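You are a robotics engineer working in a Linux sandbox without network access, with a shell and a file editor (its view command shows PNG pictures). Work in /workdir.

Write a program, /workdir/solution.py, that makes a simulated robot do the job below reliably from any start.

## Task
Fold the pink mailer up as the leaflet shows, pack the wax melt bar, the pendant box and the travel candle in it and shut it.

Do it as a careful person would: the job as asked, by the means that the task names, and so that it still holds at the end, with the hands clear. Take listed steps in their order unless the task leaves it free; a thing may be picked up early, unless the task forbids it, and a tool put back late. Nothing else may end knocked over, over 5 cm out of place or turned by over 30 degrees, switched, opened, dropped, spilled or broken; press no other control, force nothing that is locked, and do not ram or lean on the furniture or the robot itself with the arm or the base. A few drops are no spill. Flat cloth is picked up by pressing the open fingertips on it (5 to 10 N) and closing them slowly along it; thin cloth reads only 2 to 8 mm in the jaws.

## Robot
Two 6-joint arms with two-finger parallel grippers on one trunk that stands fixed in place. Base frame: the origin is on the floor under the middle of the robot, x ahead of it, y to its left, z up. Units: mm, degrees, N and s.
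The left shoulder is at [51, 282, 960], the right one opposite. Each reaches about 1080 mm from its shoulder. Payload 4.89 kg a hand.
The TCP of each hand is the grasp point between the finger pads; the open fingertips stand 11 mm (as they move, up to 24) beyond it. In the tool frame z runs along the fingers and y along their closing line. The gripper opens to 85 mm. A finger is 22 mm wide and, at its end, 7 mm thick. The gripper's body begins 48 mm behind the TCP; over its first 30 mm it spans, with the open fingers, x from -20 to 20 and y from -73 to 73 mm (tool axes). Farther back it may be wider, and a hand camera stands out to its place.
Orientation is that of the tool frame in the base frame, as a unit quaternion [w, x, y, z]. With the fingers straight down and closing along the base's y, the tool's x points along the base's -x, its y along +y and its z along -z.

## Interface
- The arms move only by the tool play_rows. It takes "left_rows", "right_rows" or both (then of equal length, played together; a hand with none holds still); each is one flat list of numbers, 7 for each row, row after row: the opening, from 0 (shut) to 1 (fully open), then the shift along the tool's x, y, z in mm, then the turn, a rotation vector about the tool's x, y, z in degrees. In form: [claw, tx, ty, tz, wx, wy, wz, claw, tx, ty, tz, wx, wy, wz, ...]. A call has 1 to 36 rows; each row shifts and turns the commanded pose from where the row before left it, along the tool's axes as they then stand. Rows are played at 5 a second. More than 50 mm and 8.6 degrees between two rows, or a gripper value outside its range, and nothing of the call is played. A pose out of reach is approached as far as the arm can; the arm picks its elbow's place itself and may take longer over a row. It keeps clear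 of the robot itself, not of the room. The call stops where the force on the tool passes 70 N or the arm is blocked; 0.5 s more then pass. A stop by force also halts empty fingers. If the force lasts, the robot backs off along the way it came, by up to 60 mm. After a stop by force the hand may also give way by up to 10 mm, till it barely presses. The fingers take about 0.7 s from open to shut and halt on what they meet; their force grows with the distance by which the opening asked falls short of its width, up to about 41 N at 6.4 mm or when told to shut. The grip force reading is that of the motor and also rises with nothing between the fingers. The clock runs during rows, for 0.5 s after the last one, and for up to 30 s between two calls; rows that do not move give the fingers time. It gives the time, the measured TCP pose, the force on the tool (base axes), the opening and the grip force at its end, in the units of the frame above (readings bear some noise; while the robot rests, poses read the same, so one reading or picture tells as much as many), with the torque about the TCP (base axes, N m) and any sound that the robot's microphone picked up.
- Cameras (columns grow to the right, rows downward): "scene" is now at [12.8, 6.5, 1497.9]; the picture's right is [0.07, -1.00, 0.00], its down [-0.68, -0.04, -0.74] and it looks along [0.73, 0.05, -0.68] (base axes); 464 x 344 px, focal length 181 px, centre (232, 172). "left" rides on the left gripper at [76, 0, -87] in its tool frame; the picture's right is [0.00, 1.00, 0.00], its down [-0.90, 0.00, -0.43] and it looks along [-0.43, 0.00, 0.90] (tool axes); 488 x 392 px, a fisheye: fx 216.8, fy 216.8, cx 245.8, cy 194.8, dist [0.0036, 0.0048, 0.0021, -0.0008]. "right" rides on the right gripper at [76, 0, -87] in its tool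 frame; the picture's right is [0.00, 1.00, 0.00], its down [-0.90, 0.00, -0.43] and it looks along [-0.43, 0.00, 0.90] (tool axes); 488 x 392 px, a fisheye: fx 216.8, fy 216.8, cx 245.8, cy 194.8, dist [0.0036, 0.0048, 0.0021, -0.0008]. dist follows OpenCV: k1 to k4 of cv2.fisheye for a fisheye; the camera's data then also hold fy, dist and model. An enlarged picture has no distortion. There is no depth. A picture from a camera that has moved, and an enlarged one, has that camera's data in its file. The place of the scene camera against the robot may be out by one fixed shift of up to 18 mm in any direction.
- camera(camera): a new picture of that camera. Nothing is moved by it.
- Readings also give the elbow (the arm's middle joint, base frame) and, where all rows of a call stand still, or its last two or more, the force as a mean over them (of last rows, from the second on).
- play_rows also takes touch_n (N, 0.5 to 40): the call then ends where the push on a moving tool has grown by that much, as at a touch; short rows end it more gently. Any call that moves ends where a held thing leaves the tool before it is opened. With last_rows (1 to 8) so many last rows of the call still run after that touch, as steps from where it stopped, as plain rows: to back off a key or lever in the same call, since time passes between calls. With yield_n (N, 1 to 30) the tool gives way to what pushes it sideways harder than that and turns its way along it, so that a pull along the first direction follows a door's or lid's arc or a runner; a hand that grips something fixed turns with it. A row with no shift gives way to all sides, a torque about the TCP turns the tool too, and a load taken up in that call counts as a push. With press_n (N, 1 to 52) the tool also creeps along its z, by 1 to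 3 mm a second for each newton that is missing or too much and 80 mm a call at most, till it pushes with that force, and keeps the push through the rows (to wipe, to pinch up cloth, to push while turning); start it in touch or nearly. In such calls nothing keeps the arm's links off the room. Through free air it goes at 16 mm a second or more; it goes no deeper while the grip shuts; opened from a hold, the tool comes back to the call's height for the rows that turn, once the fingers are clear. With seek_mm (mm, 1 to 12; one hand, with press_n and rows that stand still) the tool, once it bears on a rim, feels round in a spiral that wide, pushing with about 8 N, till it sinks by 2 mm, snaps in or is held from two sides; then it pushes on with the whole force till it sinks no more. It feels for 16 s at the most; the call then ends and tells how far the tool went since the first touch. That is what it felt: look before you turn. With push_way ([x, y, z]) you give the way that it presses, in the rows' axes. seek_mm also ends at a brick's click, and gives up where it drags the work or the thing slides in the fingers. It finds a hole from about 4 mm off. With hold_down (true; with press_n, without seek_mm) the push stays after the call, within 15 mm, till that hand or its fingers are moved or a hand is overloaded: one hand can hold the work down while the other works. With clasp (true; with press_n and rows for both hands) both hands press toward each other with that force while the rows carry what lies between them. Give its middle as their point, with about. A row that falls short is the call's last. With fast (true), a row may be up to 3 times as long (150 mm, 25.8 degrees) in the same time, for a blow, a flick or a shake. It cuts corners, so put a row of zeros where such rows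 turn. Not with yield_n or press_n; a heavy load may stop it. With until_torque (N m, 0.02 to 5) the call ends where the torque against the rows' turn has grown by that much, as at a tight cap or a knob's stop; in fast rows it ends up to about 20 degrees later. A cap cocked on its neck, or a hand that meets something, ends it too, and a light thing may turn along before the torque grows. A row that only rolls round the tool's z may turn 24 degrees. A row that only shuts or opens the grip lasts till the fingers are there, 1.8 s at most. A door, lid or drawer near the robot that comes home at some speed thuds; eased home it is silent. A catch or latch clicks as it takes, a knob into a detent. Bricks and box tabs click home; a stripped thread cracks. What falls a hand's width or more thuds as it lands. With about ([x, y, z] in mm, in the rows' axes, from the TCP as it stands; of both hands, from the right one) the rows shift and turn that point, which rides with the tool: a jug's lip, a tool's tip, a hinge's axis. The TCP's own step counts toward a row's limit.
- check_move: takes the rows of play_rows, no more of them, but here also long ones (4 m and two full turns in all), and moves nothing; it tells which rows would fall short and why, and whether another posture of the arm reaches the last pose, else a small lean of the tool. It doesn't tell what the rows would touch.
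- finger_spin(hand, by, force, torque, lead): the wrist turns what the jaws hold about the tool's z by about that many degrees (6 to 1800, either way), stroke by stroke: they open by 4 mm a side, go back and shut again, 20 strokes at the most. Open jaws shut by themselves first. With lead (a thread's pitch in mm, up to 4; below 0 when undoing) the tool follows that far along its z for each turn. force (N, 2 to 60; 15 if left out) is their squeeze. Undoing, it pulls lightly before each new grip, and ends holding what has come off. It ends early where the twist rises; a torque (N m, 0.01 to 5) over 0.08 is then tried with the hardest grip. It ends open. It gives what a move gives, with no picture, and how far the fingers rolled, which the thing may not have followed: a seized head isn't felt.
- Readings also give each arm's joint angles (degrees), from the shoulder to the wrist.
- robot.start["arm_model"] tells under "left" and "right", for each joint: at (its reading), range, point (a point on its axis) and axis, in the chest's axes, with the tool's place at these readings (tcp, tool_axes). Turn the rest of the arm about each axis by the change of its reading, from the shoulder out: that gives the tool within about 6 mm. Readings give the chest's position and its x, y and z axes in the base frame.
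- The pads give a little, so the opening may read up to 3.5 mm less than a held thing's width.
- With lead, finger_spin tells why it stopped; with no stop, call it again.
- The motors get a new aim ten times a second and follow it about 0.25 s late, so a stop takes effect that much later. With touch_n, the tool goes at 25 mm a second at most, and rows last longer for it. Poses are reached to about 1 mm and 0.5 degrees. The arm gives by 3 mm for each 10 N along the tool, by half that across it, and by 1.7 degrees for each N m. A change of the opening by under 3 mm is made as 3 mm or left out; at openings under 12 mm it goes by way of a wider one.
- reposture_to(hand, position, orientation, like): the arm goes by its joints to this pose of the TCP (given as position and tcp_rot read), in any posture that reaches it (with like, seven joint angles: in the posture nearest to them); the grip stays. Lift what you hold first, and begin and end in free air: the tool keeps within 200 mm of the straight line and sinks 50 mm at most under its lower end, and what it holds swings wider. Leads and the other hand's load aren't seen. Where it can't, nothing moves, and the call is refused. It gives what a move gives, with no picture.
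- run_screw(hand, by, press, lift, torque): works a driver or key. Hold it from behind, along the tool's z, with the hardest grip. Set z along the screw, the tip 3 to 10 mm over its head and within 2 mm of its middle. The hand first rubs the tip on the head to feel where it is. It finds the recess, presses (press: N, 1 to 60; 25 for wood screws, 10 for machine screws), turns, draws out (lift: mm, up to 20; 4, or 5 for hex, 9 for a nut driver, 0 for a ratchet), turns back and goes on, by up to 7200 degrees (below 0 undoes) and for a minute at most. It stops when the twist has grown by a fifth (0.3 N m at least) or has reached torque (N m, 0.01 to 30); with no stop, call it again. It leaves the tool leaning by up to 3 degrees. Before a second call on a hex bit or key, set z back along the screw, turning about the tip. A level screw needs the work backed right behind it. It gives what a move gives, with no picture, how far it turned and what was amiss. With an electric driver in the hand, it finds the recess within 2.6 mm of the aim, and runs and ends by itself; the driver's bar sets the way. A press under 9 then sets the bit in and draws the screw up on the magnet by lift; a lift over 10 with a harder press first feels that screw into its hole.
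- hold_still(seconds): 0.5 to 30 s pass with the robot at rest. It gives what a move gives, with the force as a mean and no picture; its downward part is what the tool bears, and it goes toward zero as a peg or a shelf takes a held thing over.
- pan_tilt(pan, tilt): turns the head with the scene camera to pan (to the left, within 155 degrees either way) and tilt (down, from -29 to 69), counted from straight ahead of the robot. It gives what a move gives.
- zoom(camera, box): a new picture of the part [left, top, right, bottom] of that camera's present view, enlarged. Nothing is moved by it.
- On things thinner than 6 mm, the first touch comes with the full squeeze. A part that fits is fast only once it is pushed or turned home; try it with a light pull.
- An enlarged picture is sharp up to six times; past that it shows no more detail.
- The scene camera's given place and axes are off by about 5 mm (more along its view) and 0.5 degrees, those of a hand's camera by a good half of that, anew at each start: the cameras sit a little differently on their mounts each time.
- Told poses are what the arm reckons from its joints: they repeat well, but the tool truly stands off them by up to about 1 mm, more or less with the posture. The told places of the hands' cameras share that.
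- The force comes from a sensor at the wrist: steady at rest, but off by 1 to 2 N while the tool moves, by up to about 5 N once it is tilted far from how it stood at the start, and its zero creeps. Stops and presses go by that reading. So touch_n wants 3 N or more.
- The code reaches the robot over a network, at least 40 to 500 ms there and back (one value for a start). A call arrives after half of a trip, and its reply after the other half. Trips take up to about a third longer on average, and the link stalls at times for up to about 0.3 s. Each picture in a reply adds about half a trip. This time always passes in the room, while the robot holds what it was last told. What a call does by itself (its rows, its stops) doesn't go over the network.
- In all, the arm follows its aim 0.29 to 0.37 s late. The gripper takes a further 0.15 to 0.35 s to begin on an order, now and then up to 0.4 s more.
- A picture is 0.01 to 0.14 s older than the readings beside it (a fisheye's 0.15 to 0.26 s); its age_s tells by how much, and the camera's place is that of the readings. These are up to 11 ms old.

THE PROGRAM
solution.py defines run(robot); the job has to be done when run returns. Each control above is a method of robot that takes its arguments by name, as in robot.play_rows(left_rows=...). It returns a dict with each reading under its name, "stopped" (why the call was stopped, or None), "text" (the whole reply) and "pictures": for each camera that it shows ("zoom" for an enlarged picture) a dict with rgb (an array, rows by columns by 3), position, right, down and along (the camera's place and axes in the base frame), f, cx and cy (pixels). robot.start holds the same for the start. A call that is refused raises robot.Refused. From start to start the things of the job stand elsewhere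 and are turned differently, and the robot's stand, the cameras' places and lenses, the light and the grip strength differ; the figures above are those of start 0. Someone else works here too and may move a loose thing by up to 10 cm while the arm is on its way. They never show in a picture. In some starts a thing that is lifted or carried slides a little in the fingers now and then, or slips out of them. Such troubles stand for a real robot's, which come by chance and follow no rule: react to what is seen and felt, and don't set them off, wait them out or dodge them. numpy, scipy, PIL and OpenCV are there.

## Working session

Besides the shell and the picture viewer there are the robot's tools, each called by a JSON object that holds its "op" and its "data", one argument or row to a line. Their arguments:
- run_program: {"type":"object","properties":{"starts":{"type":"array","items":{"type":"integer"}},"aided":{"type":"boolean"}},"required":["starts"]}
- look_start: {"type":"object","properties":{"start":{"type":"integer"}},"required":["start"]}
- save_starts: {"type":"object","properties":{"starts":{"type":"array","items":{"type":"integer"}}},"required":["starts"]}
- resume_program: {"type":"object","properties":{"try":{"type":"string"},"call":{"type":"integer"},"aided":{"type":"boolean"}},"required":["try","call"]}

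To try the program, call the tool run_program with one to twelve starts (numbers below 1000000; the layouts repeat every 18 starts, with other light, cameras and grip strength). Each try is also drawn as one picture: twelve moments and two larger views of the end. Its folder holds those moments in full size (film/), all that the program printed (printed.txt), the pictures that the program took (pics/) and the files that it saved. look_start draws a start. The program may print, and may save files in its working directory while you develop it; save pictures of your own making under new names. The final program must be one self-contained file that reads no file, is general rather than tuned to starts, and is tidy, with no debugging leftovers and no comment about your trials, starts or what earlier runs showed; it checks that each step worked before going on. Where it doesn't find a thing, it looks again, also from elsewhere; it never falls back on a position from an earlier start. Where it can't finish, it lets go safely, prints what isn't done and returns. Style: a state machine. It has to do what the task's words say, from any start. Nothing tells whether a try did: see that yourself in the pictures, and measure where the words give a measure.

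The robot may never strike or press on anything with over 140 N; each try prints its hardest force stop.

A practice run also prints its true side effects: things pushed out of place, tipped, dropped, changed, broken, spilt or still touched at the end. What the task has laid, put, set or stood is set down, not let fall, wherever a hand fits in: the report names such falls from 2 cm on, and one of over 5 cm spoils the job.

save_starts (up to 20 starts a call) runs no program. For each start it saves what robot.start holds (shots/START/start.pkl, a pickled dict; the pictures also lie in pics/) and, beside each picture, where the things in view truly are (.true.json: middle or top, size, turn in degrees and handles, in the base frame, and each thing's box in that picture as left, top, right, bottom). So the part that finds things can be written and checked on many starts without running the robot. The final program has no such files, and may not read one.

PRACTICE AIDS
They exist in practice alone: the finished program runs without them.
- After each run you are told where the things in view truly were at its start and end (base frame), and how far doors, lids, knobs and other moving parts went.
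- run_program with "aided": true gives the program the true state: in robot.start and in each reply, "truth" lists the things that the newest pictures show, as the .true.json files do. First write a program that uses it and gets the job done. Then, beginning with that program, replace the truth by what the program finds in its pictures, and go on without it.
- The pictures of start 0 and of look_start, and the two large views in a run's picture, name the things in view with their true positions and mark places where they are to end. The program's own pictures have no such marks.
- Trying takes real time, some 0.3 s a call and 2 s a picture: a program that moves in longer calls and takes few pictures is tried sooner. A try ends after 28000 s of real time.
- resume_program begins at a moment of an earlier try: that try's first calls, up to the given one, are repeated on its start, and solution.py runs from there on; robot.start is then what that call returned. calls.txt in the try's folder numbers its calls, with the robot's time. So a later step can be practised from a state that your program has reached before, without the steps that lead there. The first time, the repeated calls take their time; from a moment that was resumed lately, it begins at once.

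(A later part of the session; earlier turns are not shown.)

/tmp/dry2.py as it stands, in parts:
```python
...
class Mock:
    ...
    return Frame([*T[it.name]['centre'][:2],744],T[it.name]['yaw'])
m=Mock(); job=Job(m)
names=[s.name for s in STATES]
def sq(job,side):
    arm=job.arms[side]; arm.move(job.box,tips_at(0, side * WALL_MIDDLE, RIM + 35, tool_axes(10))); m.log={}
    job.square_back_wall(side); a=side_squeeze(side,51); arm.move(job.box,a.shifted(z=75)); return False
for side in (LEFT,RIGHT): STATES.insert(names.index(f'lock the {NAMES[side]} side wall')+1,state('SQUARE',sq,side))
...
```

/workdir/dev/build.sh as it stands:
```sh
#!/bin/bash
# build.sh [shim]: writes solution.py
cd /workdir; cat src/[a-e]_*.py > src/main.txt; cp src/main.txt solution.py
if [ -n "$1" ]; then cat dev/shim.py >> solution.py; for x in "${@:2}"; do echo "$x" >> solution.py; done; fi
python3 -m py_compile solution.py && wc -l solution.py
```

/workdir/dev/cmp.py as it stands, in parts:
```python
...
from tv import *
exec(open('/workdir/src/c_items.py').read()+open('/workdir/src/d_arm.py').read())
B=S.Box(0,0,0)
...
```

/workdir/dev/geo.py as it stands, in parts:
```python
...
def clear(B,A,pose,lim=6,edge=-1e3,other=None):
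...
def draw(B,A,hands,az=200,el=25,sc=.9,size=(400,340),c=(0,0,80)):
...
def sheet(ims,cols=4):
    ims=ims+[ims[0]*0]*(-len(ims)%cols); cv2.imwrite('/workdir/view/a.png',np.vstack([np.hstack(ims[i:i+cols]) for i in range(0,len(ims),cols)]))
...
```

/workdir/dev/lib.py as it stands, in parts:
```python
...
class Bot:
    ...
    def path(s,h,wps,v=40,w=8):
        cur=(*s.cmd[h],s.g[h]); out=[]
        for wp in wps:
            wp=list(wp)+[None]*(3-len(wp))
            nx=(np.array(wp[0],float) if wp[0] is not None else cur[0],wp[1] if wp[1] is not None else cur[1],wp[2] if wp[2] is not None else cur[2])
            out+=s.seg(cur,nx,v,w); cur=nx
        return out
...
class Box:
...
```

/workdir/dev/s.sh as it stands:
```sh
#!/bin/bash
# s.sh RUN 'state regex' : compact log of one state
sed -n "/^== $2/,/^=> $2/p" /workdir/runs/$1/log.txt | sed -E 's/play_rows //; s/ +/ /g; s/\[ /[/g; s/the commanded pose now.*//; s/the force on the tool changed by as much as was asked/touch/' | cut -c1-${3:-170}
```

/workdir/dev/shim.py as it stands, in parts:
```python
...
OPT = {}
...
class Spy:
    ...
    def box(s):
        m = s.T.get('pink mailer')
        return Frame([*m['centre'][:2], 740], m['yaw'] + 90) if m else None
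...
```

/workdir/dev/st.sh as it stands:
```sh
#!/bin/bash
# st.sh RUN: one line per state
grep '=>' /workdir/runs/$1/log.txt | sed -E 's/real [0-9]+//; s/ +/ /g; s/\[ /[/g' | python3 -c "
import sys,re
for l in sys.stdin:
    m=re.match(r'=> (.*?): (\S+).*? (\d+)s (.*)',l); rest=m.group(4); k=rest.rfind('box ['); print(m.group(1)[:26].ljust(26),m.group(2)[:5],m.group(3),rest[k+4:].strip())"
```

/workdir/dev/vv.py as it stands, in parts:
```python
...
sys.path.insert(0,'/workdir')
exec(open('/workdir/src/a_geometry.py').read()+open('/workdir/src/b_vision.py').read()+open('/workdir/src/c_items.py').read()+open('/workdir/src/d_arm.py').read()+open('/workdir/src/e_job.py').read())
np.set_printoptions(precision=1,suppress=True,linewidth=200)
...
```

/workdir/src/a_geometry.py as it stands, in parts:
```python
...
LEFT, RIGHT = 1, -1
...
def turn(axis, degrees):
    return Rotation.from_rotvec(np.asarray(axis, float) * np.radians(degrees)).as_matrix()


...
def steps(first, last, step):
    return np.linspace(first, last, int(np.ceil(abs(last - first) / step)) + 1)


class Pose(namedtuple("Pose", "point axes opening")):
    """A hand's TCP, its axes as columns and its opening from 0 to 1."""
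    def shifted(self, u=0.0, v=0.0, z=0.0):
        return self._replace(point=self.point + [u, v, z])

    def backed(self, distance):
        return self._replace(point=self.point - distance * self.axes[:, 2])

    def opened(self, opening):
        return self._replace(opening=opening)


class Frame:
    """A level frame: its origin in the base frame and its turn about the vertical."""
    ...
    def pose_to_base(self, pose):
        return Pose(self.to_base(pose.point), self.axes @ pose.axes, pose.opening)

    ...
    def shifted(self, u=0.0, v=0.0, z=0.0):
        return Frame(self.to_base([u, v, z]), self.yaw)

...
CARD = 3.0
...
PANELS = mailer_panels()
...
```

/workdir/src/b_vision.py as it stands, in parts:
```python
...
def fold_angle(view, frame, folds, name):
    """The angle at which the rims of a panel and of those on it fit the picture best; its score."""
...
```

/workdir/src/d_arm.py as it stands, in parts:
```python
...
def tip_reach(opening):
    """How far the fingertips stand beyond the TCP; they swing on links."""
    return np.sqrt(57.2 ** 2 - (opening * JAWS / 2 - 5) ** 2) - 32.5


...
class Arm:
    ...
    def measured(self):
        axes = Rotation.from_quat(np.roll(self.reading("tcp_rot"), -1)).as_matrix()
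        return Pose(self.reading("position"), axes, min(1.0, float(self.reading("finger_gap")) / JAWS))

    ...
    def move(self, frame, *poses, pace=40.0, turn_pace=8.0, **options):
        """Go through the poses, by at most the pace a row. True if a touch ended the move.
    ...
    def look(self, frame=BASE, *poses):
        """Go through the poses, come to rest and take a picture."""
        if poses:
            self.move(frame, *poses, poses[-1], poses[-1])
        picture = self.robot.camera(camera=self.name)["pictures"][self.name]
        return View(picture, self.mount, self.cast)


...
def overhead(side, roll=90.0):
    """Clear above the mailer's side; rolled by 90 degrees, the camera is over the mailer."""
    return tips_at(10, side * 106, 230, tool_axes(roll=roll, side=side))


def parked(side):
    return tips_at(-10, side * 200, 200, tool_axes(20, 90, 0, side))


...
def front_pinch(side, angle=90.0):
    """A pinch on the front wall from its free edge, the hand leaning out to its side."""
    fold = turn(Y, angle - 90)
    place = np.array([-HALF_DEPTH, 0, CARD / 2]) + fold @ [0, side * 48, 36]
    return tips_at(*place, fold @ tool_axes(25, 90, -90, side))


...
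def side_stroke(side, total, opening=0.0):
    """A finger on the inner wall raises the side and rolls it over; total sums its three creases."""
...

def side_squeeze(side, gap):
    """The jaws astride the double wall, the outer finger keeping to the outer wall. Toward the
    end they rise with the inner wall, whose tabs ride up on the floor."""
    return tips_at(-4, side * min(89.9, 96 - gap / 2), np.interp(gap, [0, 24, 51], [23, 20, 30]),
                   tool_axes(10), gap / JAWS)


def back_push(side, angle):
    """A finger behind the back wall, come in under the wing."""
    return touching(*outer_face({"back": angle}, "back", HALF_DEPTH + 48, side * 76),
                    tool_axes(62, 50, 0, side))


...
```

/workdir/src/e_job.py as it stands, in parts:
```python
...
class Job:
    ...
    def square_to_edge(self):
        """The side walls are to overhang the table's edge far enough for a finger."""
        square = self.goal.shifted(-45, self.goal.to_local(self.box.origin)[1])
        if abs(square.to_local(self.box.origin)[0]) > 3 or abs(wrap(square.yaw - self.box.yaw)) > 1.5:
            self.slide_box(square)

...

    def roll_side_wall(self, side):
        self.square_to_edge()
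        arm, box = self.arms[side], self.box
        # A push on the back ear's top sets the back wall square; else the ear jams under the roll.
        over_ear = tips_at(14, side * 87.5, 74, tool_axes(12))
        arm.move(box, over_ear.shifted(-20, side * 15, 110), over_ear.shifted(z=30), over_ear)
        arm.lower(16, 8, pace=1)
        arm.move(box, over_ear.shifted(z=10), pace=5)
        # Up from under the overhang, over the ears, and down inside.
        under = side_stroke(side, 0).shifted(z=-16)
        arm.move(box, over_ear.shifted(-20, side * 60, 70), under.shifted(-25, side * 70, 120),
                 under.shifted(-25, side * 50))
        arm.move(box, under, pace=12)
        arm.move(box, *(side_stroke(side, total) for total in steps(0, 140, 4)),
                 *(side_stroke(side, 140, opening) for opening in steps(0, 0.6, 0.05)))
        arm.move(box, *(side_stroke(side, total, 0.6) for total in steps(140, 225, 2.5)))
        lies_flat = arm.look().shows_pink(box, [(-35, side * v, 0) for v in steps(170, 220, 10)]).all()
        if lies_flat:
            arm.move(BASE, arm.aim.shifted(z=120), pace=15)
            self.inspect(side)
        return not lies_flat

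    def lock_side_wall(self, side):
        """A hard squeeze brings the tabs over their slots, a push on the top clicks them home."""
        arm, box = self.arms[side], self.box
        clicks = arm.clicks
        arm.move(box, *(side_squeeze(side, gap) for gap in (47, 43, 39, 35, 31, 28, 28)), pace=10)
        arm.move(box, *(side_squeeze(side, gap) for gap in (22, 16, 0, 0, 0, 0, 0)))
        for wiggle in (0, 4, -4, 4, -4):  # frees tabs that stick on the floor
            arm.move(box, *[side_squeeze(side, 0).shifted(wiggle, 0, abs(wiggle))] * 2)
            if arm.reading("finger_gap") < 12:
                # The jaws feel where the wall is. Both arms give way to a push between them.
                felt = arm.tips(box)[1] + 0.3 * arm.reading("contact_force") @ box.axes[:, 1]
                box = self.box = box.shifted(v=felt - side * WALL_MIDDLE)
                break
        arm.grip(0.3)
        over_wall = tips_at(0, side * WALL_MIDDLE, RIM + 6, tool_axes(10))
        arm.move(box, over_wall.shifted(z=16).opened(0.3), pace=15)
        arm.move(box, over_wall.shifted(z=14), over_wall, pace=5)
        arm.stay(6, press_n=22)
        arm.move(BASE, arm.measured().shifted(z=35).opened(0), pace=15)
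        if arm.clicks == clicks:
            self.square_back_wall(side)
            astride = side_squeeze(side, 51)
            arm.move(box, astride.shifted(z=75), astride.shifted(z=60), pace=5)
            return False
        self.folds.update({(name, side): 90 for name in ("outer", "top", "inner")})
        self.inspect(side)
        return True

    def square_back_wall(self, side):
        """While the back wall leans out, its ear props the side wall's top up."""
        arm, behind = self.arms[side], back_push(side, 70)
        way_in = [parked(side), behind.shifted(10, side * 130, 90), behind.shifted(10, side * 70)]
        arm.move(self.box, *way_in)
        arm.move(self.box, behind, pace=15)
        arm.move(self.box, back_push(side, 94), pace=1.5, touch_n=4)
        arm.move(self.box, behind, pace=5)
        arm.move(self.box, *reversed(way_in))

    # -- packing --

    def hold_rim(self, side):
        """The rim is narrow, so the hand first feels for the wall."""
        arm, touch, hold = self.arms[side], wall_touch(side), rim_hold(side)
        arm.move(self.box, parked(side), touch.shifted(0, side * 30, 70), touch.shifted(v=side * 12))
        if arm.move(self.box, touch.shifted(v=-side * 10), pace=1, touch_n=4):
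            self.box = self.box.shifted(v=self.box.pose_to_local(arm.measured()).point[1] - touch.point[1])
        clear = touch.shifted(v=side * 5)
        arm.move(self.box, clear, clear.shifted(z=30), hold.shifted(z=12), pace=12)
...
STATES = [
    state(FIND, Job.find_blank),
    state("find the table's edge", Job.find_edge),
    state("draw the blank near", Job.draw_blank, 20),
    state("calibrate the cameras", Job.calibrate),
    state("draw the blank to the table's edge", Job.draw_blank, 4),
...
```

```bash
cd /workdir && dev/s.sh 057_start2121 'lock the right' 200 | sed 's/LFE=[0-9?]* //; s/LBE=[0-9?]* //'; dev/st.sh 057_start2121
```

```text
== lock the right side wall (after call 0)
 1 386s r 7r tips[-3.3 -81.9 20.3] F[0.6 1.5 1.5] gap 27.1 grip 1 | RFE=91 F=89 B=84 RO=89 RT=90 RI=70 lid=-12
 2 388s r 7r tips[-4.2 -90.1 22. ] F[1. -0.2 -1. ] gap 9.2 grip 38 | RFE=90 F=90 B=84 RO=90 RT=69 RI=111 lid=-12
 3 390s r 2r tips[-4.1 -90.2 22.4] F[0.8 0.1 -1.5] gap 9.2 grip 38 | RFE=90 F=90 B=84 RO=90 RT=69 RI=111 lid=-12
 4 392s r 1r tips[-4.1 -89.7 24.4] F[0.8 1.7 0.3] gap 26.0 grip 0 | RFE=89 F=89 B=84 RO=89 RT=70 RI=99 lid=-12
 5 394s r 5r tips[0. -90. 92.3] F[0.4 0. -0.1] gap 26.0 grip 0 | RFE=89 F=89 B=84 RO=52 RT=51 RI=62 lid=-12
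 6 395s r 4r tips[0.1 -90.5 76.1] F[0.6 0.6 0.4] gap 0.0 grip 29 | RFE=89 F=89 B=84 RO=51 RT=51 RI=63 lid=-12
 7 398s r 6r tips[1.2 -88.8 70.4] F[-7.3 0.3 20.1] gap 0.0 grip 28 press_n=22 | RFE=89 F=89 B=84 RO=52 RT=53 RI=65 lid=-12
 8 399s r 3r tips[0.8 -89.9 101.6] F[0.6 0.1 0.1] gap 0.0 grip 30 | RFE=89 F=89 B=84 RO=52 RT=51 RI=63 lid=-12
 9 403s r 14r tips[91.6 -145.9 41.7] F[0.4 1.4 2.5] gap 0.0 grip 30 | RFE=89 F=89 B=84 RO=52 RT=51 RI=63 lid=-12
 10 405s r 5r tips[82.1 -75.7 42.4] F[-0.4 1.4 2.4] gap 0.0 grip 29 | RFE=89 F=89 B=84 RO=52 RT=51 RI=63 lid=-12
 11 409s r 15r tips[62.8 -76. 49.8] F[0.2 1.2 1.9] gap 0.0 grip 30 touch_n=4 | RFE=89 F=89 B=90 RO=52 RT=51 RI=63 lid=-12
 12 412s r 5r tips[81.5 -76. 42.9] F[-0.9 0.7 1.4] gap 0.0 grip 30 | RFE=89 F=89 B=90 RO=52 RT=51 RI=63 lid=-12
 13 415s r 12r tips[-10.4 -199.9 200.7] F[0.4 0.1 1.1] gap 0.0 grip 29 | RFE=89 F=89 B=90 RO=52? RT=51 RI=63 lid=-12
 14 423s r 36r tips[-4.5 -70.2 95.3] F[0.7 0.4 -0.1] gap 51.3 grip 0 | RFE=89 F=89 B=90 RO=52 RT=51 RI=63 lid=-12
 15 424s r 1r tips[-4.8 -70.4 90.1] F[-0.2 0.3 -0.4] gap 51.3 grip 0 | RFE=89 F=89 B=90 RO=52 RT=51 RI=63 lid=-12
=> lock the right side wall: False 424s real 158 RFE=89 F=89 B=90 RO=52 RT=51 RI=63 lid=-12 box [622. 188.] 0 z742 t1 err [1.7 0.8 1.4] 0.0
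== lock the right side wall (after call 15)
 16 428s r 13r tips[-1.7 -78.1 38.3] F[2.6 7.1 26.9] gap 49.2 grip 19 | RFE=126 F=89 B=88 RO=58 RT=58 RI=60 lid=-13
 17 431s r 7r tips[-5.9 -93. 31.1] F[3.2 -1.1 20.9] gap 52.9 grip 10 | RFE=122 F=92 B=89 RO=47 RT=67 RI=52 lid=-13
 18 432s r 2r tips[-4.8 -91.9 30.8] F[2.4 -6.4 18.1] gap 52.9 grip 12 | RFE=123 F=91 B=89 RO=46 RT=70 RI=50 lid=-13
 19 434s r 2r tips[-2.8 -91.1 31.1] F[-0.3 -5.9 9.2] gap 52.4 grip 12 | RFE=122 F=90 B=89 RO=46 RT=70 RI=49 lid=-13
 20 436s r 2r tips[-7.5 -90. 32.7] F[2.4 -4.9 11.9] gap 38.0 grip 11 | RFE=122 F=90 B=89 RO=40 RT=65 RI=57 lid=-13
 21 437s r 2r tips[-2. -88.9 32.7] F[-6.7 -2.6 12.8] gap 36.1 grip 10 | RFE=120 F=89 B=89 RO=40 RT=68 RI=54 lid=-13
 22 439s r 2r tips[-6.2 -90.2 32.5] F[4.2 0. 10.8] gap 36.1 grip 9 | RFE=120 F=90 B=89 RO=40 RT=67 RI=55 lid=-13
 23 446s r 1r tips[-6.5 -90.6 32.8] F[1. -0.8 1.4] gap 35.2 grip 13 | RFE=118 F=90 B=89 RO=39 RT=63 RI=59 lid=-13
 24 448s r 5r tips[-2.6 -89.9 86.9] F[0.3 0.5 -0.5] gap 35.2 grip 9 | RFE=92 F=89 B=89 RO=45 RT=41 RI=50 lid=-13 stopped in row 5 (right hand): the held thing left the tool; the commande
 25 449s r 1r tips[-0.7 -90. 93.2] F[0.4 -0.1 -0.7] gap 35.2 grip 8 | RFE=92 F=89 B=89 RO=44 RT=41 RI=50 lid=-13
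 26 451s r 4r tips[0.2 -89.8 77.3] F[0.2 0.3 0. ] gap 35.2 grip 8 | RFE=92 F=88 B=89 RO=44 RT=41 RI=50 lid=-13
 27 453s r 6r tips[5.7 -89.1 46.9] F[-1.2 2.9 5.3] gap 35.6 grip 6 press_n=22 | RFE=92 F=89 B=89 RO=38 RT=50 RI=62 lid=-13
 28 454s r 3r tips[5.4 -89.9 65.4] F[0.5 0.3 -0.6] gap 35.2 grip 8 | RFE=92 F=89 B=89 RO=40 RT=48 RI=58 lid=-13 stopped in row 2 (right hand): the held thing left the tool; the commanded
 29 456s r 2r tips[5. -89.1 81.9] F[0.3 -0.5 0. ] gap 35.2 grip 8 | RFE=92 F=88 B=89 RO=40 RT=45 RI=55 lid=-13
 30 460s r 15r tips[92.3 -146.7 43.2] F[-1. 0.8 2.4] gap 35.2 grip 8 | RFE=92 F=88 B=89 RO=40 RT=40 RI=49 lid=-13
 31 462s r 5r tips[82.6 -76.7 42.7] F[-0.4 1.3 2.1] gap 35.2 grip 8 | RFE=92 F=88 B=89 RO=40 RT=40 RI=50 lid=-12
 32 466s r 14r tips[63.6 -77.6 50.9] F[-0.4 1.3 2. ] gap 35.2 grip 8 touch_n=4 | RFE=92 F=88 B=89 RO=40 RT=40 RI=50 lid=-12
 33 468s r 5r tips[82.5 -76.7 43.2] F[-0.7 0.8 1.9] gap 35.2 grip 8 | RFE=92 F=88 B=89 RO=40 RT=40 RI=50 lid=-12
 34 471s r 12r tips[-9.4 -201.4 201. ] F[0.5 0.8 0.9] gap 35.2 grip 9 | RFE=92 F=88 B=89 RO=40? RT=40 RI=50 lid=-12
 35 480s r 36r tips[-4.4 -70.2 94.8] F[0.4 1. 0.2] gap 51.3 grip 0 | RFE=92 F=88 B=89 RO=38 RT=42 RI=52 lid=-12
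 36 481s r 1r tips[-4.3 -70.1 89.9] F[0.1 0.7 0.5] gap 51.3 grip 0 | RFE=92 F=88 B=89 RO=35 RT=44 RI=56 lid=-12
=> lock the right side wall: False 481s real 396 RFE=92 F=88 B=89 RO=35 RT=44 RI=56 lid=-12 box [622. 188.] 0 z743 t1 err [1.7 0.8 1.4] 0.0
== lock the right side wall (after call 36)
 37 485s r 13r tips[-4.1 -81.9 22.5] F[-0.3 2.9 1.4] gap 28.1 grip 0 | RFE=92 F=88 B=92 RT=69 RI=94 lid=-13
 38 488s r 7r tips[-4.3 -90.1 22.7] F[-0.2 1. -0.4] gap 3.2 grip 33 | RFE=90 F=88 B=92 RO=4 RT=71 RI=95 lid=-13
 39 490s r 2r tips[-4.2 -90. 22.8] F[-0.7 1.1 -3.4] gap 3.2 grip 33 | RFE=90 F=88 B=92 RO=4 RT=71 RI=95 lid=-13
 40 491s r 1r tips[-4.1 -90. 25. ] F[-0.8 3.1 1.4] gap 26.5 grip 0 | RFE=90 F=88 B=92 RT=60 RI=100 lid=-13
 41 494s r 5r tips[0.4 -89.8 91.8] F[1.3 1. -0.4] gap 26.0 grip 0 | RFE=90 F=88 B=91 RO=14 RT=51 RI=62 lid=-13
 42 496s r 4r tips[-0. -89.7 75.6] F[0.4 1.1 -0.4] gap 0.0 grip 31 | RFE=90 F=88 B=91 RO=14 RT=51 RI=62 lid=-13
 43 498s r 6r tips[4.5 -88.4 52.2] F[-8. 0.9 19.7] gap 0.0 grip 28 press_n=22 | RFE=92 F=89 B=92 RO=14 RT=51 RI=62 lid=-13
 44 500s r 3r tips[3.8 -90. 84. ] F[0.3 0. -0.3] gap 0.0 grip 31 | RFE=90 F=88 B=90 RO=14 RT=51 RI=62 lid=-13
 45 504s r 15r tips[91.6 -146.4 42.1] F[-0.6 0.5 2.2] gap 0.0 grip 30 | RFE=90 F=88 B=89 RO=14 RT=51 RI=62 lid=-13
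 46 506s r 5r tips[81.8 -75.8 42.3] F[-0.9 0.8 1.5] gap 0.0 grip 30 | RFE=90 F=88 B=89 RO=14 RT=51 RI=62 lid=-13
 47 510s r 14r tips[63. -76.4 50.7] F[0.3 0.8 2.7] gap 0.0 grip 31 touch_n=4 | RFE=90 F=88 B=91 RO=14 RT=51 RI=62 lid=-13
 48 512s r 5r tips[81.9 -75.6 42.9] F[-0.2 1.8 1.6] gap 0.0 grip 31 | RFE=90 F=88 B=91 RO=14 RT=51 RI=62 lid=-13
 49 516s r 12r tips[-9.9 -200.2 200.1] F[0.5 0.5 0.9] gap 0.0 grip 30 | RFE=90 F=88 B=91 RO=14 RT=51? RI=62 lid=-13
 50 524s r 36r tips[-4.2 -70.5 95.2] F[1.1 1.1 -0.6] gap 51.5 grip 0 | RFE=90 F=88 B=91 RO=14 RT=51 RI=62 lid=-13
 51 525s r 1r tips[-4.2 -70.4 89.8] F[0.6 1. 0.4] gap 51.5 grip 0 | RFE=90 F=88 B=91 RO=14 RT=51 RI=62 lid=-13
=> lock the right side wall: False 525s real 570 RFE=90 F=88 B=91 RO=14 RT=51 RI=62 lid=-13 box [622. 188.] 0 z743 t1 err [1.7 1.1 1.4] 0.0
lock the right side wall   False 424 [622. 188.] 0 z742 t1 err [1.7 0.8 1.4] 0.0
lock the right side wall   False 481 [622. 188.] 0 z743 t1 err [1.7 0.8 1.4] 0.0
lock the right side wall   False 525 [622. 188.] 0 z743 t1 err [1.7 1.1 1.4] 0.0
```

```bash
cd /workdir; sed -n 1,237p src/b_vision.py; grep -h '^=> fold the right front ear' runs/04[137]_*/log.txt | grep -o 'err.*' | tr '\n' ';'
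```

```text
# ---------------------------------------------------------------------------------------------
# Seeing
# ---------------------------------------------------------------------------------------------

# tint: a map of the picture that is high on the thing and falls by about 1 at its outline.
# faces: gives the thing's faces, as an eye at some place in its frame sees them.
# screens: likewise gives faces whose place is unsure; they hide outline but add none.
Looks = namedtuple("Looks", "tint faces screens", defaults=(lambda eye: [],))
PINK = np.array([1.097, 0.925, 0.978])  # the card's red, green and blue in white light


def pinkness(rgb):
    return ((rgb[..., 0] + rgb[..., 2]) / 2 - rgb[..., 1]) / 25


def yellowness(rgb):
    return 8 * (rgb[..., :2].min(-1) - rgb[..., 2]) / (rgb.max(-1) + 25)


def tealness(rgb):
    return 4 * (rgb[..., 1:].min(-1) - rgb[..., 0]) / (rgb.max(-1) + 25)


def paleness(rgb):
    """Bright and of little colour: white and tin stand out from wood, card and a dark table."""
    warmth = (rgb[..., 0] - rgb[..., 1:].mean(-1)) / (rgb[..., 0] + 25)
    return np.maximum(1.5 * np.log(rgb.min(-1) + 25) - 8 * np.abs(warmth + 0.1), 5.3)


def mailer_looks(folds):
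    """Once the back wall is up, it and all that it carries may sway."""
    unsure = carried_by("back") if "back" in folds else []
    steady = [name for name in PANELS if name not in unsure]
    outsides = [panel_rim(folds, ("outer", side)) for side in (LEFT, RIGHT) if ("outer", side) in folds]
    return Looks(pinkness,
                 lambda eye: outsides + [panel_rim(folds, name, eye) for name in steady],
                 lambda eye: [panel_rim(folds, name, eye) for name in unsure])


def pick(image, pixels):
    """The image's values at these places; NaN off the picture."""
    flat = (pixels - 0.5).astype(np.float32)
    return cv2.remap(image, flat[..., 0], flat[..., 1], cv2.INTER_LINEAR, borderValue=(np.nan,) * 4)


class View:
    """A hand camera's picture, freed of its colour cast.

    mount: the camera's error of place and turn, in its own axes."""

    def __init__(self, picture, mount, cast):
        self.lens = picture
        self.mount = mount
        self.eye = np.array(picture["position"], float)
        self.axes = np.array([picture["right"], picture["down"], picture["along"]], float)
        self.rgb = cv2.GaussianBlur(np.float32(picture["rgb"] / cast), (0, 0), 0.7)

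    def project(self, points):
        rays = (points - self.eye) @ self.axes.T
        rays = rays + self.mount[:3] + np.cross(np.radians(self.mount[3:]), rays)
        across = np.hypot(rays[..., 0], rays[..., 1]) + 1e-9
        angle = np.arctan2(across, rays[..., 2])
        bent = angle * np.polyval([*self.lens["dist"][::-1], 1], angle ** 2)
        return (rays[..., :2] * (bent / across)[..., None] * [self.lens["f"], self.lens["fy"]]
                + [self.lens["cx"], self.lens["cy"]])

    def loops(self, frame, faces):
        return [self.project(frame.to_base(face)) for face in faces]

    def colour_cast(self):
        """What is left of the cast, judged by the pink card."""
        card = np.median(self.rgb[pinkness(self.rgb) > 0.5], 0)
        return card / card.mean() / PINK

    def shows_pink(self, frame, points):
        return pick(pinkness(self.rgb), self.project(frame.to_base(points))[None])[0] > 0.5

    def from_above(self, image, frame, us, vs):
        """The image laid onto a grid in the frame's level plane."""
        grid = np.stack(np.broadcast_arrays(us[:, None], vs[None, :], 0.0), -1)
        return pick(image, self.project(frame.to_base(grid)))


def piece_middles(loops):
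    """A loop's pieces run from each of its points to the next."""
    return np.vstack([(points + np.roll(points, -1, 0)) / 2 for points in loops])


def piece_normals(loops):
    """The outward normals of the pieces of these plane loops."""
    normals = []
    for points in loops:
        along = np.roll(points, -1, 0) - points
        sense = np.sign(np.sum(points[:, 0] * along[:, 1] - points[:, 1] * along[:, 0]))
        length = np.linalg.norm(along, axis=1, keepdims=True) + 1e-9
        normals.append(sense * along[:, ::-1] * [1, -1] / length)
    return np.vstack(normals)


def common_outline(loops, screens, shape, gaps):
    """Which pieces of the loops have free room at each of the gaps outside them; their normals."""
    fine = 4
    cover = np.zeros((shape[0] * fine, shape[1] * fine), np.uint8)
    for points in loops + screens:
        cv2.fillPoly(cover, [np.int32(points * fine)], 1)
    middles, normals = piece_middles(loops), piece_normals(loops)
    free = np.ones(len(middles), bool)
    for gap in gaps:
        column, row = np.int32((middles + gap * normals) * fine).T
        free &= (column >= 0) & (row >= 0) & (column < cover.shape[1]) & (row < cover.shape[0])
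        free[free] = cover[row[free], column[free]] == 0
    return free, normals[free]


def search(view, looks, top, region, cell, yaws):
    """The best match of a thing's plan outline in a region: its frame and a score up to 1.

    region: a frame at the height of the thing's foot and how far to look along its two axes."""
    frame, half_u, half_v = region
    faces = looks.faces(1e4 * Z)
    size = max(np.abs(face[:, :2]).max() for face in faces) + 4 * cell
    free, normals = common_outline([face[:, :2] + size for face in faces], [],
                                   (int(2 * size),) * 2, (1, 2 * cell))
    every = max(1, len(normals) // 48)
    points, normals = piece_middles(faces)[free][::every, :2], normals[::every]
    margin = int(1.5 * size / cell)
    us, vs = (cell * np.arange(-n, n + 1) for n in
              (int(half_u / cell) + margin, int(half_v / cell) + margin))
    plan = view.from_above(looks.tint(view.rgb), frame.shifted(z=top), us, vs)

    def at(offset):
        row, column = margin + np.rint(offset / cell).astype(int)
        return plan[row:row + len(us) - 2 * margin, column:column + len(vs) - 2 * margin]

    best = (-1.0, None)
    for yaw in yaws:
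        spin = turn(Z, yaw)[:2, :2].T
        score = sum(np.fmin(np.fmax(at(point - 2 * cell * normal) - at(point + 2 * cell * normal), 0), 1)
                    for point, normal in zip(points @ spin, normals @ spin)) / len(points)
        score = cv2.blur(score, (3, 3))
        row, column = np.unravel_index(score.argmax(), score.shape)
        if score[row, column] > best[0]:
            origin = frame.to_base([us[row + margin], vs[column + margin], 0])
            best = (float(score[row, column]), Frame(origin, frame.yaw + yaw))
    return best[1], best[0]


def trace(view, frame, looks, reach):
    """Outline points of a thing, the edges found within reach of them, and the normals there."""
    eye = frame.to_local(view.eye)
    faces = looks.faces(eye)
    free, normals = common_outline(view.loops(frame, faces), view.loops(frame, looks.screens(eye)),
                                   view.rgb.shape, (0.7, 3))
    points = piece_middles(faces)[free]
    if not len(points):
        return points, normals, normals, 0
    pixels = view.project(frame.to_base(points))
    offsets = np.arange(-reach - 1.5, reach + 1.6, 0.25)
    profile = pick(looks.tint(view.rgb), pixels[:, None] + offsets[:, None] * normals[:, None])
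    fall = np.nan_to_num(profile[:, :-12] - profile[:, 12:])
    peak = fall.argmax(1)
    found = (fall.max(1) > 0.35) & (peak > 0) & (peak < fall.shape[1] - 1)
    edges = pixels + offsets[6 + peak, None] * normals
    return points[found], edges[found], normals[found], len(points)


def align(views, frame, looks, height_play=0.0, mounts=(), reaches=(8, 5, 3, 2, 2)):
    """Fit a thing's frame to its outline in the views; gives it and the share of outline seen.

    The given mounts, which belong to these views, are fitted along with it and changed in place."""
    # Unknowns: the frame's shift and turn, how far the outline looks grown, and the mounts.
    play = np.array([50, 50, height_play, 20, 0.5] + [3, 3, 5, 0.3, 0.3, 0.3] * len(mounts))
    amounts = np.zeros(len(play))

    def apply(values):
        for mount, own in zip(mounts, (values * play)[5:].reshape(-1, 6)):
            mount[:] = own
        return Frame(frame.origin + values[:3] * play[:3], frame.yaw + values[3] * play[3])

    def misses(values):
        moved = apply(values)
        return values[4] * play[4] + np.concatenate([
            np.sum((view.project(moved.to_base(points)) - edges) * normals, 1)
            for view, (points, edges, normals, _) in zip(views, traces)])

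    for reach in reaches:
        traces = [trace(view, apply(amounts), looks, reach) for view in views]
        for _ in range(3):
            miss = misses(amounts)
            slope = np.column_stack([(misses(amounts + nudge) - miss) / 1e-3
                                     for nudge in 1e-3 * np.eye(len(play))])
            weighted = slope.T / (1 + (3 * miss / reach) ** 2)
            amounts -= np.linalg.solve(weighted @ slope + np.eye(len(play)), weighted @ miss + amounts)
    share = np.sum(np.abs(misses(amounts)) < 1.5) / max(1, sum(count for *_, count in traces))
    return apply(amounts), share


def fold_angle(view, frame, folds, name):
    """The angle at which the rims of a panel and of those on it fit the picture best; its score."""
    tint = pinkness(view.rgb) * np.sqrt(100 / (view.rgb.mean(-1) + 10))  # makes up for shade
    eye = frame.to_local(view.eye)

    def score(angle):
        loops = view.loops(frame, [panel_rim({**folds, name: angle}, other, eye)
                                   for other in carried_by(name)])
        middles, normals = piece_middles(loops)[:, None], piece_normals(loops)[:, None]
        profile = pick(tint, middles + np.array([-2, -1, 1, 2])[:, None] * normals)
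        fall = np.nan_to_num(profile[:, :2].max(1) - profile[:, 2:].min(1))
        return fall.clip(0, 1).mean() - 0.5 * (profile.max(1) < 0.3).mean()

    angles = steps(0 if PANELS[name].parent == "floor" else -44, 130, 2)
    scores = [score(angle) for angle in angles]
    return angles[np.argmax(scores)], max(scores)


def find_table_edge(view, height):
    """A frame on the table's front edge and the strength of the step in colour there.

    The edge is a straight step that has the table's own colour behind it."""
    us, vs = np.arange(-300.0, 13), np.arange(-300.0, 301, 3)
    shade = np.log(view.rgb + 10)
    image = np.dstack([4 * shade - 3 * shade.mean(-1, keepdims=True), pinkness(view.rgb)])
    best = (-1.0, None)
    for yaw in steps(-15, 15, 0.25):
        frame = Frame([*view.eye[:2], height], yaw)
        plan = view.from_above(image, frame, us, vs)
        colour, bare = plan[..., :3], plan[..., 3] < 0.5
        like_table = np.linalg.norm(colour - np.median(colour[-20:][bare[-20:]], 0), axis=-1) < 0.6
        bare = bare[:-7] & bare[4:-3]
        step = (colour[4:-3] - colour[:-7]).clip(-0.5, 0.5)
        step[~(bare & like_table[7:])] = 0
        strength = np.linalg.norm(step.sum(1), axis=1) / np.maximum(bare.sum(1), len(vs) / 2)
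        if strength.max() > best[0]:
            best = (strength.max(), frame.shifted(u=us[2 + strength.argmax()]))
    return best[1], best[0]


err [ 0.1 -1.4  0.1] -0.4;err [-0.4  0.6 -0.3] 0.3;err [-0.3  0.9 -0.8] 0.1;err [-0.   0.9 -0.1] 0.3;err [1.1 2.8 0.4] -0.5;err [ 0.6  1.8 -0.7] 0.2;err [-0.2 -0.1 -0.6] -0.4;err [ 0.2  0.5 -0.2] -0.4;err [0.5 2.7 0. ] -0.2;err [-0.7  1.8 -0.2] 0.1;err [ 0.3  3.2 -0.4] -0.4;err [ 0.7 -1.3  0.1] 0.1;err [ 0.6 -1.3  0.1] 0.1;err [ 0.6 -0.2 -0.3] 0.5;err [ 0.3  1.2 -0.2] 0.3;err [-0.5  1.4 -0.1] -0.4;err [-0.6  1.1 -0.5] 0.5;err [ 0.5  3.2 -0.4] -0.6;err [-0.3 -0.1 -0.5] 0.2;err [-0.4  2.1 -0.3] -0.1;err [-0.4  1.9 -0.3] -0.1;err [ 0.1  0.2 -0.7] -0.2;err [-0.6  1.3 -0.3] 0.2;err [-0.4  1.1 -0.5] -0.3;err [-0.5  0.1  0. ] -0.1;err [-0.   1.1 -0.9] -0.1;err [-0.  -1.5  0. ] 0.4;
```

```bash
cd /workdir && cat > /tmp/bp.py <<'EOF'
import sys; sys.path.insert(0,'/workdir/dev')
import geo, kin, itertools
exec(open('/workdir/src/main.txt').read())
np.set_printoptions(precision=1,suppress=True)
B=geo.Box(620,190,0); box=Frame([620,190,740],0)
for total in (180,190,195,200,205,210,215,220,225):
    p=side_stroke(LEFT,total,0.6); r=tip_reach(.6)
    print(total,[p.point+p.axes@[0,y,r] for y in (-25.5,25.5)])
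for gap in (47,39,28): 
    p=side_squeeze(LEFT,gap); r=tip_reach(gap/85); print(gap,[p.point+p.axes@[0,y,r] for y in (-gap/2,gap/2)])
def side_raise(side, outer, total=205):
    pose, swing = side_stroke(side, total, 0.6), turn(X, -side * (90 - outer))
    hinge = np.array([0, side * 93.5, CARD / 2])
    return Pose(hinge + swing @ (pose.point - hinge), swing @ pose.axes, pose.opening)
ims=[]
for th,back in ((52,60),(52,0),(70,0),(90,0)):
    A=dict(F=90,B=88,lid=-13,RBE=92,LBE=94,RFE=92,LFE=92,RO=th,RT=51,RI=62)
    p=box.pose_to_base(side_raise(RIGHT,th).backed(back)); o=box.pose_to_base(front_pinch(LEFT))
    print(th,geo.clear(B,A,tuple(p),20,-20,tuple(o)))
    ims.append(geo.draw(B,A,[tuple(p)],az=180,el=3,sc=1.5,c=(0,-110,90)))
geo.sheet(ims)
EOF
python3 /tmp/bp.py
```

```text
180 [array([-4. , 52.7, 77.7]), array([ -4. , 102. ,  64.5])]
190 [array([-4. , 49.5, 70.3]), array([-4. , 98.7, 57.1])]
195 [array([-4. , 48.3, 66.2]), array([-4. , 97.6, 53. ])]
200 [array([-4. , 47.6, 61.9]), array([-4. , 96.8, 48.7])]
205 [array([-4. , 47.2, 57.5]), array([-4. , 97. , 46.2])]
210 [array([-4. , 47.4, 53.1]), array([-4. , 97.5, 43.6])]
215 [array([-4. , 47.9, 48.5]), array([-4. , 98.4, 40.9])]
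220 [array([-4. , 48.9, 43.9]), array([-4. , 99.6, 38.2])]
225 [array([-4. , 50.4, 39.4]), array([ -4. , 101.3,  35.5])]
47 [array([-4. , 49. , 28.5]), array([-4. , 96. , 28.5])]
39 [array([-4. , 57. , 25.6]), array([-4. , 96. , 25.6])]
28 [array([-4. , 68. , 21.5]), array([-4. , 96. , 21.5])]
52 
52 RFE:pad+=11.8 RBE:pad+=18.1 RI:pad+=-1.4 RO:pad-=1.5 RT:pad-=7.0
70 RFE:pad+=19.9 RI:pad+=-1.4 RO:pad-=1.5 RT:pad-=7.0
90 RI:pad+=-1.4 RFE:pad-=6.9 RBE:pad-=8.1 RO:pad-=1.5 RT:pad-=7.0
```

View /workdir/view/a.png

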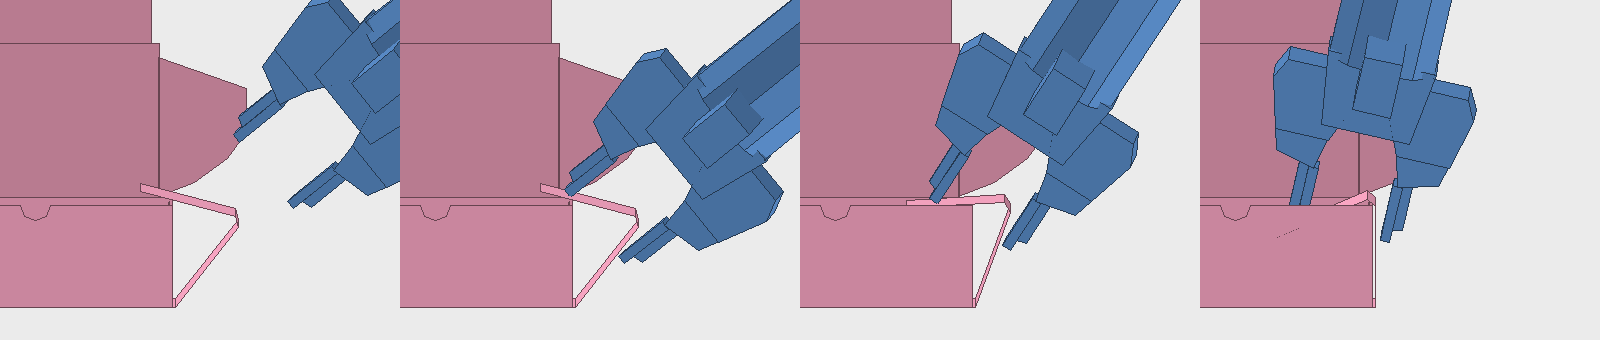

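```bash
cd /workdir && python3 - <<'EOF'
p='src/d_arm.py'; s=open(p).read()
s=s.replace('''def side_squeeze(side, gap):''','''def side_raise(side, outer):
    """The open jaws astride a side wall that has sprung back, turned with it about its foot."""
    upright, swing = side_stroke(side, 198, 0.6), turn(X, side * (outer - 90))
    foot = PANELS["outer", side].hinge + CARD / 2 * Z
    return Pose(foot + swing @ (upright.point - foot), swing @ upright.axes, upright.opening)


def side_squeeze(side, gap):''')
open(p,'w').write(s)
p='src/e_job.py'; s=open(p).read()
old=s[s.index('    def roll_side_wall'):s.index('        arm.move(box, under, pace=12)\n        arm.move(box, *(side_stroke')]
s=s.replace(old,'''    def square_back_wall(self, side):
        """A back wall that leans out lifts its ears, and they would prop the side walls' tops up."""
        arm, box, behind = self.arms[side], self.box, back_push(side, 70)
        way_in = [parked(side), behind.shifted(10, side * 130, 90), behind.shifted(10, side * 70)]
        arm.move(box, *way_in)
        arm.move(box, behind, pace=15)
        arm.move(box, back_push(side, 91.5), pace=1.5, touch_n=5)
        arm.move(box, behind, pace=5)
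        arm.move(box, *reversed(way_in))

    def roll_side_wall(self, side):
        """The finger comes up from under the overhang, passes over the ears and goes down inside."""
        self.square_to_edge()
        if side == RIGHT:  # the first side wall keeps the back wall square for the second
            self.square_back_wall(side)
        arm, box = self.arms[side], self.box
        under = side_stroke(side, 0).shifted(z=-16)
        arm.move(box, parked(side), under.shifted(-25, side * 70, 120), under.shifted(-25, side * 50))
''')
old=s[s.index('        if arm.clicks == clicks:'):s.index('        self.folds.update({(name, side): 90')]
s=s.replace(old,'''        if arm.clicks == clicks:
            self.square_back_wall(side)
            self.roll_again(side)
            return False
''')
i=s.index('    def square_back_wall',s.index('def lock_side_wall'))
s=s[:i]+'''    def roll_again(self, side):
        """The jaws go astride a side wall that is not locked, however far it has sprung back."""
        arm, box = self.arms[side], self.box
        sprung = {**self.folds, ("top", side): 50, ("inner", side): 60}
        outer, _ = fold_angle(arm.look(box, overhead(side)), box, sprung, ("outer", side))
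        stroke = [side_raise(side, angle) for angle in steps(np.clip(outer, 30, 90), 90, 3)]
        arm.move(box, stroke[0].backed(90))
        arm.move(box, stroke[0], pace=10)
        arm.move(box, *stroke, *(side_stroke(side, total, 0.6) for total in steps(198, 225, 2.5)))

'''+s[s.index('    # -- packing --'):]
open(p,'w').write(s)
EOF
dev/build.sh; sed -n '/def square_back_wall/,/-- packing/p' src/e_job.py
python3 - <<'EOF'
s=open('/tmp/dry2.py').read()
s=s.replace("job.square_back_wall(side); a=side_squeeze(side,51); arm.move(job.box,a.shifted(z=75)); return False","job.square_back_wall(side); job.roll_again(side); return False")
s=s.replace("m=Mock()","fold_angle=lambda *a:(float(__import__('os').environ.get('A',50)),1)\nm=Mock()")
open('/tmp/dry2.py','w').write(s)
EOF
for k in 15 3; do for a in 30 90; do A=$a python3 /tmp/dry2.py $k | grep -A4 -E 'SQUARE|roll|layout'; done; done; python3 /tmp/dry2.py 15 c | grep -A6 -E 'SQUARE|roll'
```

```text
1445 solution.py
    def square_back_wall(self, side):
        """A back wall that leans out lifts its ears, and they would prop the side walls' tops up."""
        arm, box, behind = self.arms[side], self.box, back_push(side, 70)
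        way_in = [parked(side), behind.shifted(10, side * 130, 90), behind.shifted(10, side * 70)]
        arm.move(box, *way_in)
        arm.move(box, behind, pace=15)
        arm.move(box, back_push(side, 91.5), pace=1.5, touch_n=5)
        arm.move(box, behind, pace=5)
        arm.move(box, *reversed(way_in))

    def roll_side_wall(self, side):
        """The finger comes up from under the overhang, passes over the ears and goes down inside."""
        self.square_to_edge()
        if side == RIGHT:  # the first side wall keeps the back wall square for the second
            self.square_back_wall(side)
        arm, box = self.arms[side], self.box
        under = side_stroke(side, 0).shifted(z=-16)
        arm.move(box, parked(side), under.shifted(-25, side * 70, 120), under.shifted(-25, side * 50))
        arm.move(box, under, pace=12)
        arm.move(box, *(side_stroke(side, total) for total in steps(0, 140, 4)),
                 *(side_stroke(side, 140, opening) for opening in steps(0, 0.6, 0.05)))
        arm.move(box, *(side_stroke(side, total, 0.6) for total in steps(140, 225, 2.5)))
        lies_flat = arm.look().shows_pink(box, [(-35, side * v, 0) for v in steps(170, 220, 10)]).all()
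        if lies_flat:
            arm.move(BASE, arm.aim.shifted(z=120), pace=15)
            self.inspect(side)
        return not lies_flat

    def lock_side_wall(self, side):
        """A hard squeeze brings the tabs over their slots, a push on the top clicks them home."""
        arm, box = self.arms[side], self.box
        clicks = arm.clicks
        arm.move(box, *(side_squeeze(side, gap) for gap in (47, 43, 39, 35, 31, 28, 28)), pace=10)
        arm.move(box, *(side_squeeze(side, gap) for gap in (22, 16, 0, 0, 0, 0, 0)))
        for wiggle in (0, 4, -4, 4, -4):  # frees tabs that stick on the floor
            arm.move(box, *[side_squeeze(side, 0).shifted(wiggle, 0, abs(wiggle))] * 2)
            if arm.reading("finger_gap") < 12:
                # The jaws feel where the wall is. Both arms give way to a push between them.
                felt = arm.tips(box)[1] + 0.3 * arm.reading("contact_force") @ box.axes[:, 1]
                box = self.box = box.shifted(v=felt - side * WALL_MIDDLE)
                break
        arm.grip(0.3)
        over_wall = tips_at(0, side * WALL_MIDDLE, RIM + 6, tool_axes(10))
        arm.move(box, over_wall.shifted(z=16).opened(0.3), pace=15)
        arm.move(box, over_wall.shifted(z=14), over_wall, pace=5)
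        arm.stay(6, press_n=22)
        arm.move(BASE, arm.measured().shifted(z=35).opened(0), pace=15)
        if arm.clicks == clicks:
            self.square_back_wall(side)
            self.roll_again(side)
            return False
        self.folds.update({(name, side): 90 for name in ("outer", "top", "inner")})
        self.inspect(side)
        return True

    def roll_again(self, side):
        """The jaws go astride a side wall that is not locked, however far it has sprung back."""
        arm, box = self.arms[side], self.box
        sprung = {**self.folds, ("top", side): 50, ("inner", side): 60}
        outer, _ = fold_angle(arm.look(box, overhead(side)), box, sprung, ("outer", side))
        stroke = [side_raise(side, angle) for angle in steps(np.clip(outer, 30, 90), 90, 3)]
        arm.move(box, stroke[0].backed(90))
        arm.move(box, stroke[0], pace=10)
        arm.move(box, *stroke, *(side_stroke(side, total, 0.6) for total in steps(198, 225, 2.5)))

    # -- packing --
SQUARE False 385
SQUARE False 476 
     left jump 16.4 call 135 [598. 405. 841.] [-38.  29. 119. 111.  31. -37.]
layout 15 time 475.90000000000003 calls 137 pics 23 wrist y [-445.  734.]
SQUARE False 381
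SQUARE False 467
layout 15 time 467.09999999999997 calls 137 pics 23 wrist y [-445.  734.]
roll the right side wall over True 333 
     right jump 17.2 call 84 [549. -60. 838.] [  2.  43. 128. 208.  32.  33.]
SQUARE False 385
SQUARE False 476
layout 3 time 475.50000000000006 calls 137 pics 23 wrist y [-399.  786.]
roll the right side wall over True 333 
     right jump 17.2 call 84 [549. -60. 838.] [  2.  43. 128. 208.  32.  33.]
SQUARE False 380
SQUARE False 467
layout 3 time 466.7 calls 137 pics 23 wrist y [-399.  786.]
roll the right side wall over True 333 
     right RI 1.4 RI:back+ call 86 row 1/36 [ -36. -214.  -16.]
lock the right side wall True 350
SQUARE False 384
pass the front wall to the right hand True 398 
     right RFE -1.2 RFE:pad+ call 108 row 1/18 [ -4. -96.  61.] 
     right RO 1.0 RO:pad+ call 108 row 1/18 [ -4. -96.  61.] 
     right RT 1.5 RT:back+ call 108 row 1/18 [ -4. -96.  61.] 
     right RI 0.5 RI:back+ call 108 row 1/18 [ -4. -96.  61.]
roll the left side wall over True 422 
     left LI 1.4 LI:back- call 116 row 1/36 [-36. 214. -16.]
lock the left side wall True 440
SQUARE False 473
layout 15 time 473.09999999999997 calls 137 pics 23 wrist y [-445.  734.]
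```

```bash
cd /workdir && cat > /tmp/diag.py <<'EOF'
def setup(job):
    global STATES
    job.right.aim=job.right.measured(); job.left.aim=job.left.measured().opened(0)
    if job.right.robot.start['clock']>380:
        job.right.aim=job.right.aim.opened(0)
        def first(job):
            job.square_back_wall(RIGHT); job.roll_again(RIGHT); return True
        STATES[0]=STATES[0]._replace(action=first); del STATES[2:]
OPT.update(resume='/workdir/runs/057_start2121/s000.pkl',first='roll the right side wall over',last='lock the left side wall',setup=setup)
TRIES=3
EOF
dev/build.sh shim "$(cat /tmp/diag.py)"
```

```text
1534 solution.py
```

{"op": "resume_program", "data": {
  "try": "057_start2121",
  "call": 125,
  "aided": true
}}

```text
start 2121: the program crashed; ended at 400 s after 0 calls; force stops 0; side effects: order mailer front is still touched; picture: runs/058_start2121/film.png
truly, at the start (base frame, mm): pink mailer middle [773.0, 167.0, 741.0], turned -83.0 degrees; wax melt bar middle [973.0, -240.0, 752.0], turned -87.0 degrees; pink mailer inside top [777.0, 168.0, 743.0], turned -83.0 degrees; pendant box middle [888.0, -240.0, 752.0], turned -94.0 degrees; travel candle middle [803.0, -239.0, 752.0], turned -84.0 degrees; pink mailer left front ear middle [674.0, 271.0, 741.0], turned to -0.0 degrees (shut 90.0, open 0.0); pink mailer front wall middle [686.0, 157.0, 741.0], turned to 0.0 degrees (shut 90.0, open 0.0); pink mailer left outer wall middle [758.0, 294.0, 741.0], turned to -0.0 degrees (shut 90.0, open 0.0); pink mailer left wall top middle [754.0, 331.0, 741.0], turned to 0.0 degrees (shut 90.0, open 0.0); pink mailer left inner wall middle [750.0, 368.0, 741.0], turned to 0.0 degrees (shut 90.0, open 0.0);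 pink mailer right front ear middle [700.0, 44.0, 741.0], turned to -0.0 degrees (shut 90.0, open 0.0); pink mailer left back ear middle [846.0, 291.0, 741.0], turned to 0.0 degrees (shut 90.0, open 0.0); pink mailer back wall middle [861.0, 178.0, 741.0], turned to -0.0 degrees (shut 90.0, open 0.0); pink mailer right outer wall middle [788.0, 41.0, 741.0], turned to -0.0 degrees (shut 90.0, open 0.0); pink mailer right wall top middle [792.0, 4.0, 741.0], turned to 0.0 degrees (shut 90.0, open 0.0); pink mailer right back ear middle [872.0, 64.0, 741.0], turned to 0.0 degrees (shut 90.0, open 0.0)
truly, at the end (base frame, mm): pink mailer middle [622.0, 189.0, 743.0], turned -90.0 degrees; wax melt bar middle [973.0, -240.0, 752.0], turned -87.0 degrees; pink mailer inside top [626.0, 189.0, 744.0], turned -90.0 degrees; pendant box middle [888.0, -240.0, 752.0], turned -94.0 degrees; travel candle middle [803.0, -239.0, 752.0], turned -84.0 degrees; pink mailer left front ear middle [592.0, 278.0, 776.0], turned to 91.6 degrees (shut 90.0, open 0.0); pink mailer right inner wall middle [624.0, 87.0, 811.0], turned to 62.8 degrees (shut 90.0, open 0.0); pink mailer front wall middle [568.0, 189.0, 777.0], turned to 88.6 degrees (shut 90.0, open 0.0); pink mailer right wall top middle [624.0, 54.0, 799.0], turned to 51.3 degrees (shut 90.0, open 0.0); pink mailer right lid wing middle [702.0, 82.0, 858.0], turned to 0.0 degrees (shut 90.0, open 0.0); pink mailer right front ear middle [592.0, 99.0, 776.0], turned to 89.4 degrees (shut 90.0, open 0.0); pink mailer left back ear middle [656.0, 277.0, 777.0], turned to 93.5 degrees (shut 90.0, open 0.0); pink mailer right outer wall middle [623.0, 74.0, 769.0], turned to 51.6 degrees (shut 90.0, open 0.0); pink mailer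 left outer wall middle [622.0, 316.0, 743.0], turned to 0.2 degrees (shut 90.0, open 0.0); pink mailer lid middle [702.0, 189.0, 858.0], turned to -12.5 degrees (shut 90.0, open 0.0); pink mailer back wall middle [680.0, 189.0, 775.0], turned to 84.1 degrees (shut 90.0, open 0.0)
truly, parts that move: pink mailer left front ear turns from 90 (shut) to 0 (open) degrees: -0 at the start, -0 to 91.6 on the way, 91.6 at the end; pink mailer front wall turns from 90 (shut) to 0 (open) degrees: 0 at the start, 0 to 89.5 on the way, 88.6 at the end; pink mailer left outer wall turns from 90 (shut) to 0 (open) degrees: -0 at the start, -0 to 0.2 on the way, 0.2 at the end; pink mailer left wall top turns from 90 (shut) to 0 (open) degrees: 0 at the start, 0 to 0.3 on the way, 0.3 at the end; pink mailer left inner wall turns from 90 (shut) to 0 (open) degrees: 0 at the start, 0 to 0 on the way, 0 at the end; pink mailer right front ear turns from 90 (shut) to 0 (open) degrees: -0 at the start, -0 to 91.4 on the way, 89.4 at the end; pink mailer left back ear turns from 90 (shut) to 0 (open) degrees: 0 at the start, 0 to 93.6 on the way, 93.5 at the end; pink mailer back wall turns from 90 (shut) to 0 (open) degrees: -0 at the start, -0 to 84.1 on the way, 84.1 at the end
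Traceback (most recent call last):
  File "solution.py", line 1523, in run
    _run(spy)
    ~~~~^^^^^
  File "solution.py", line 1431, in run
    outcome = work(job, STATES[index], blocked)
  File "solution.py", line 1413, in work
    return state.action(job, *state.arguments)
           ~~~~~~~~~~~~^^^^^^^^^^^^^^^^^^^^^^^
TypeError: setup.<locals>.first() takes 1 positional argument but 2 were given
```

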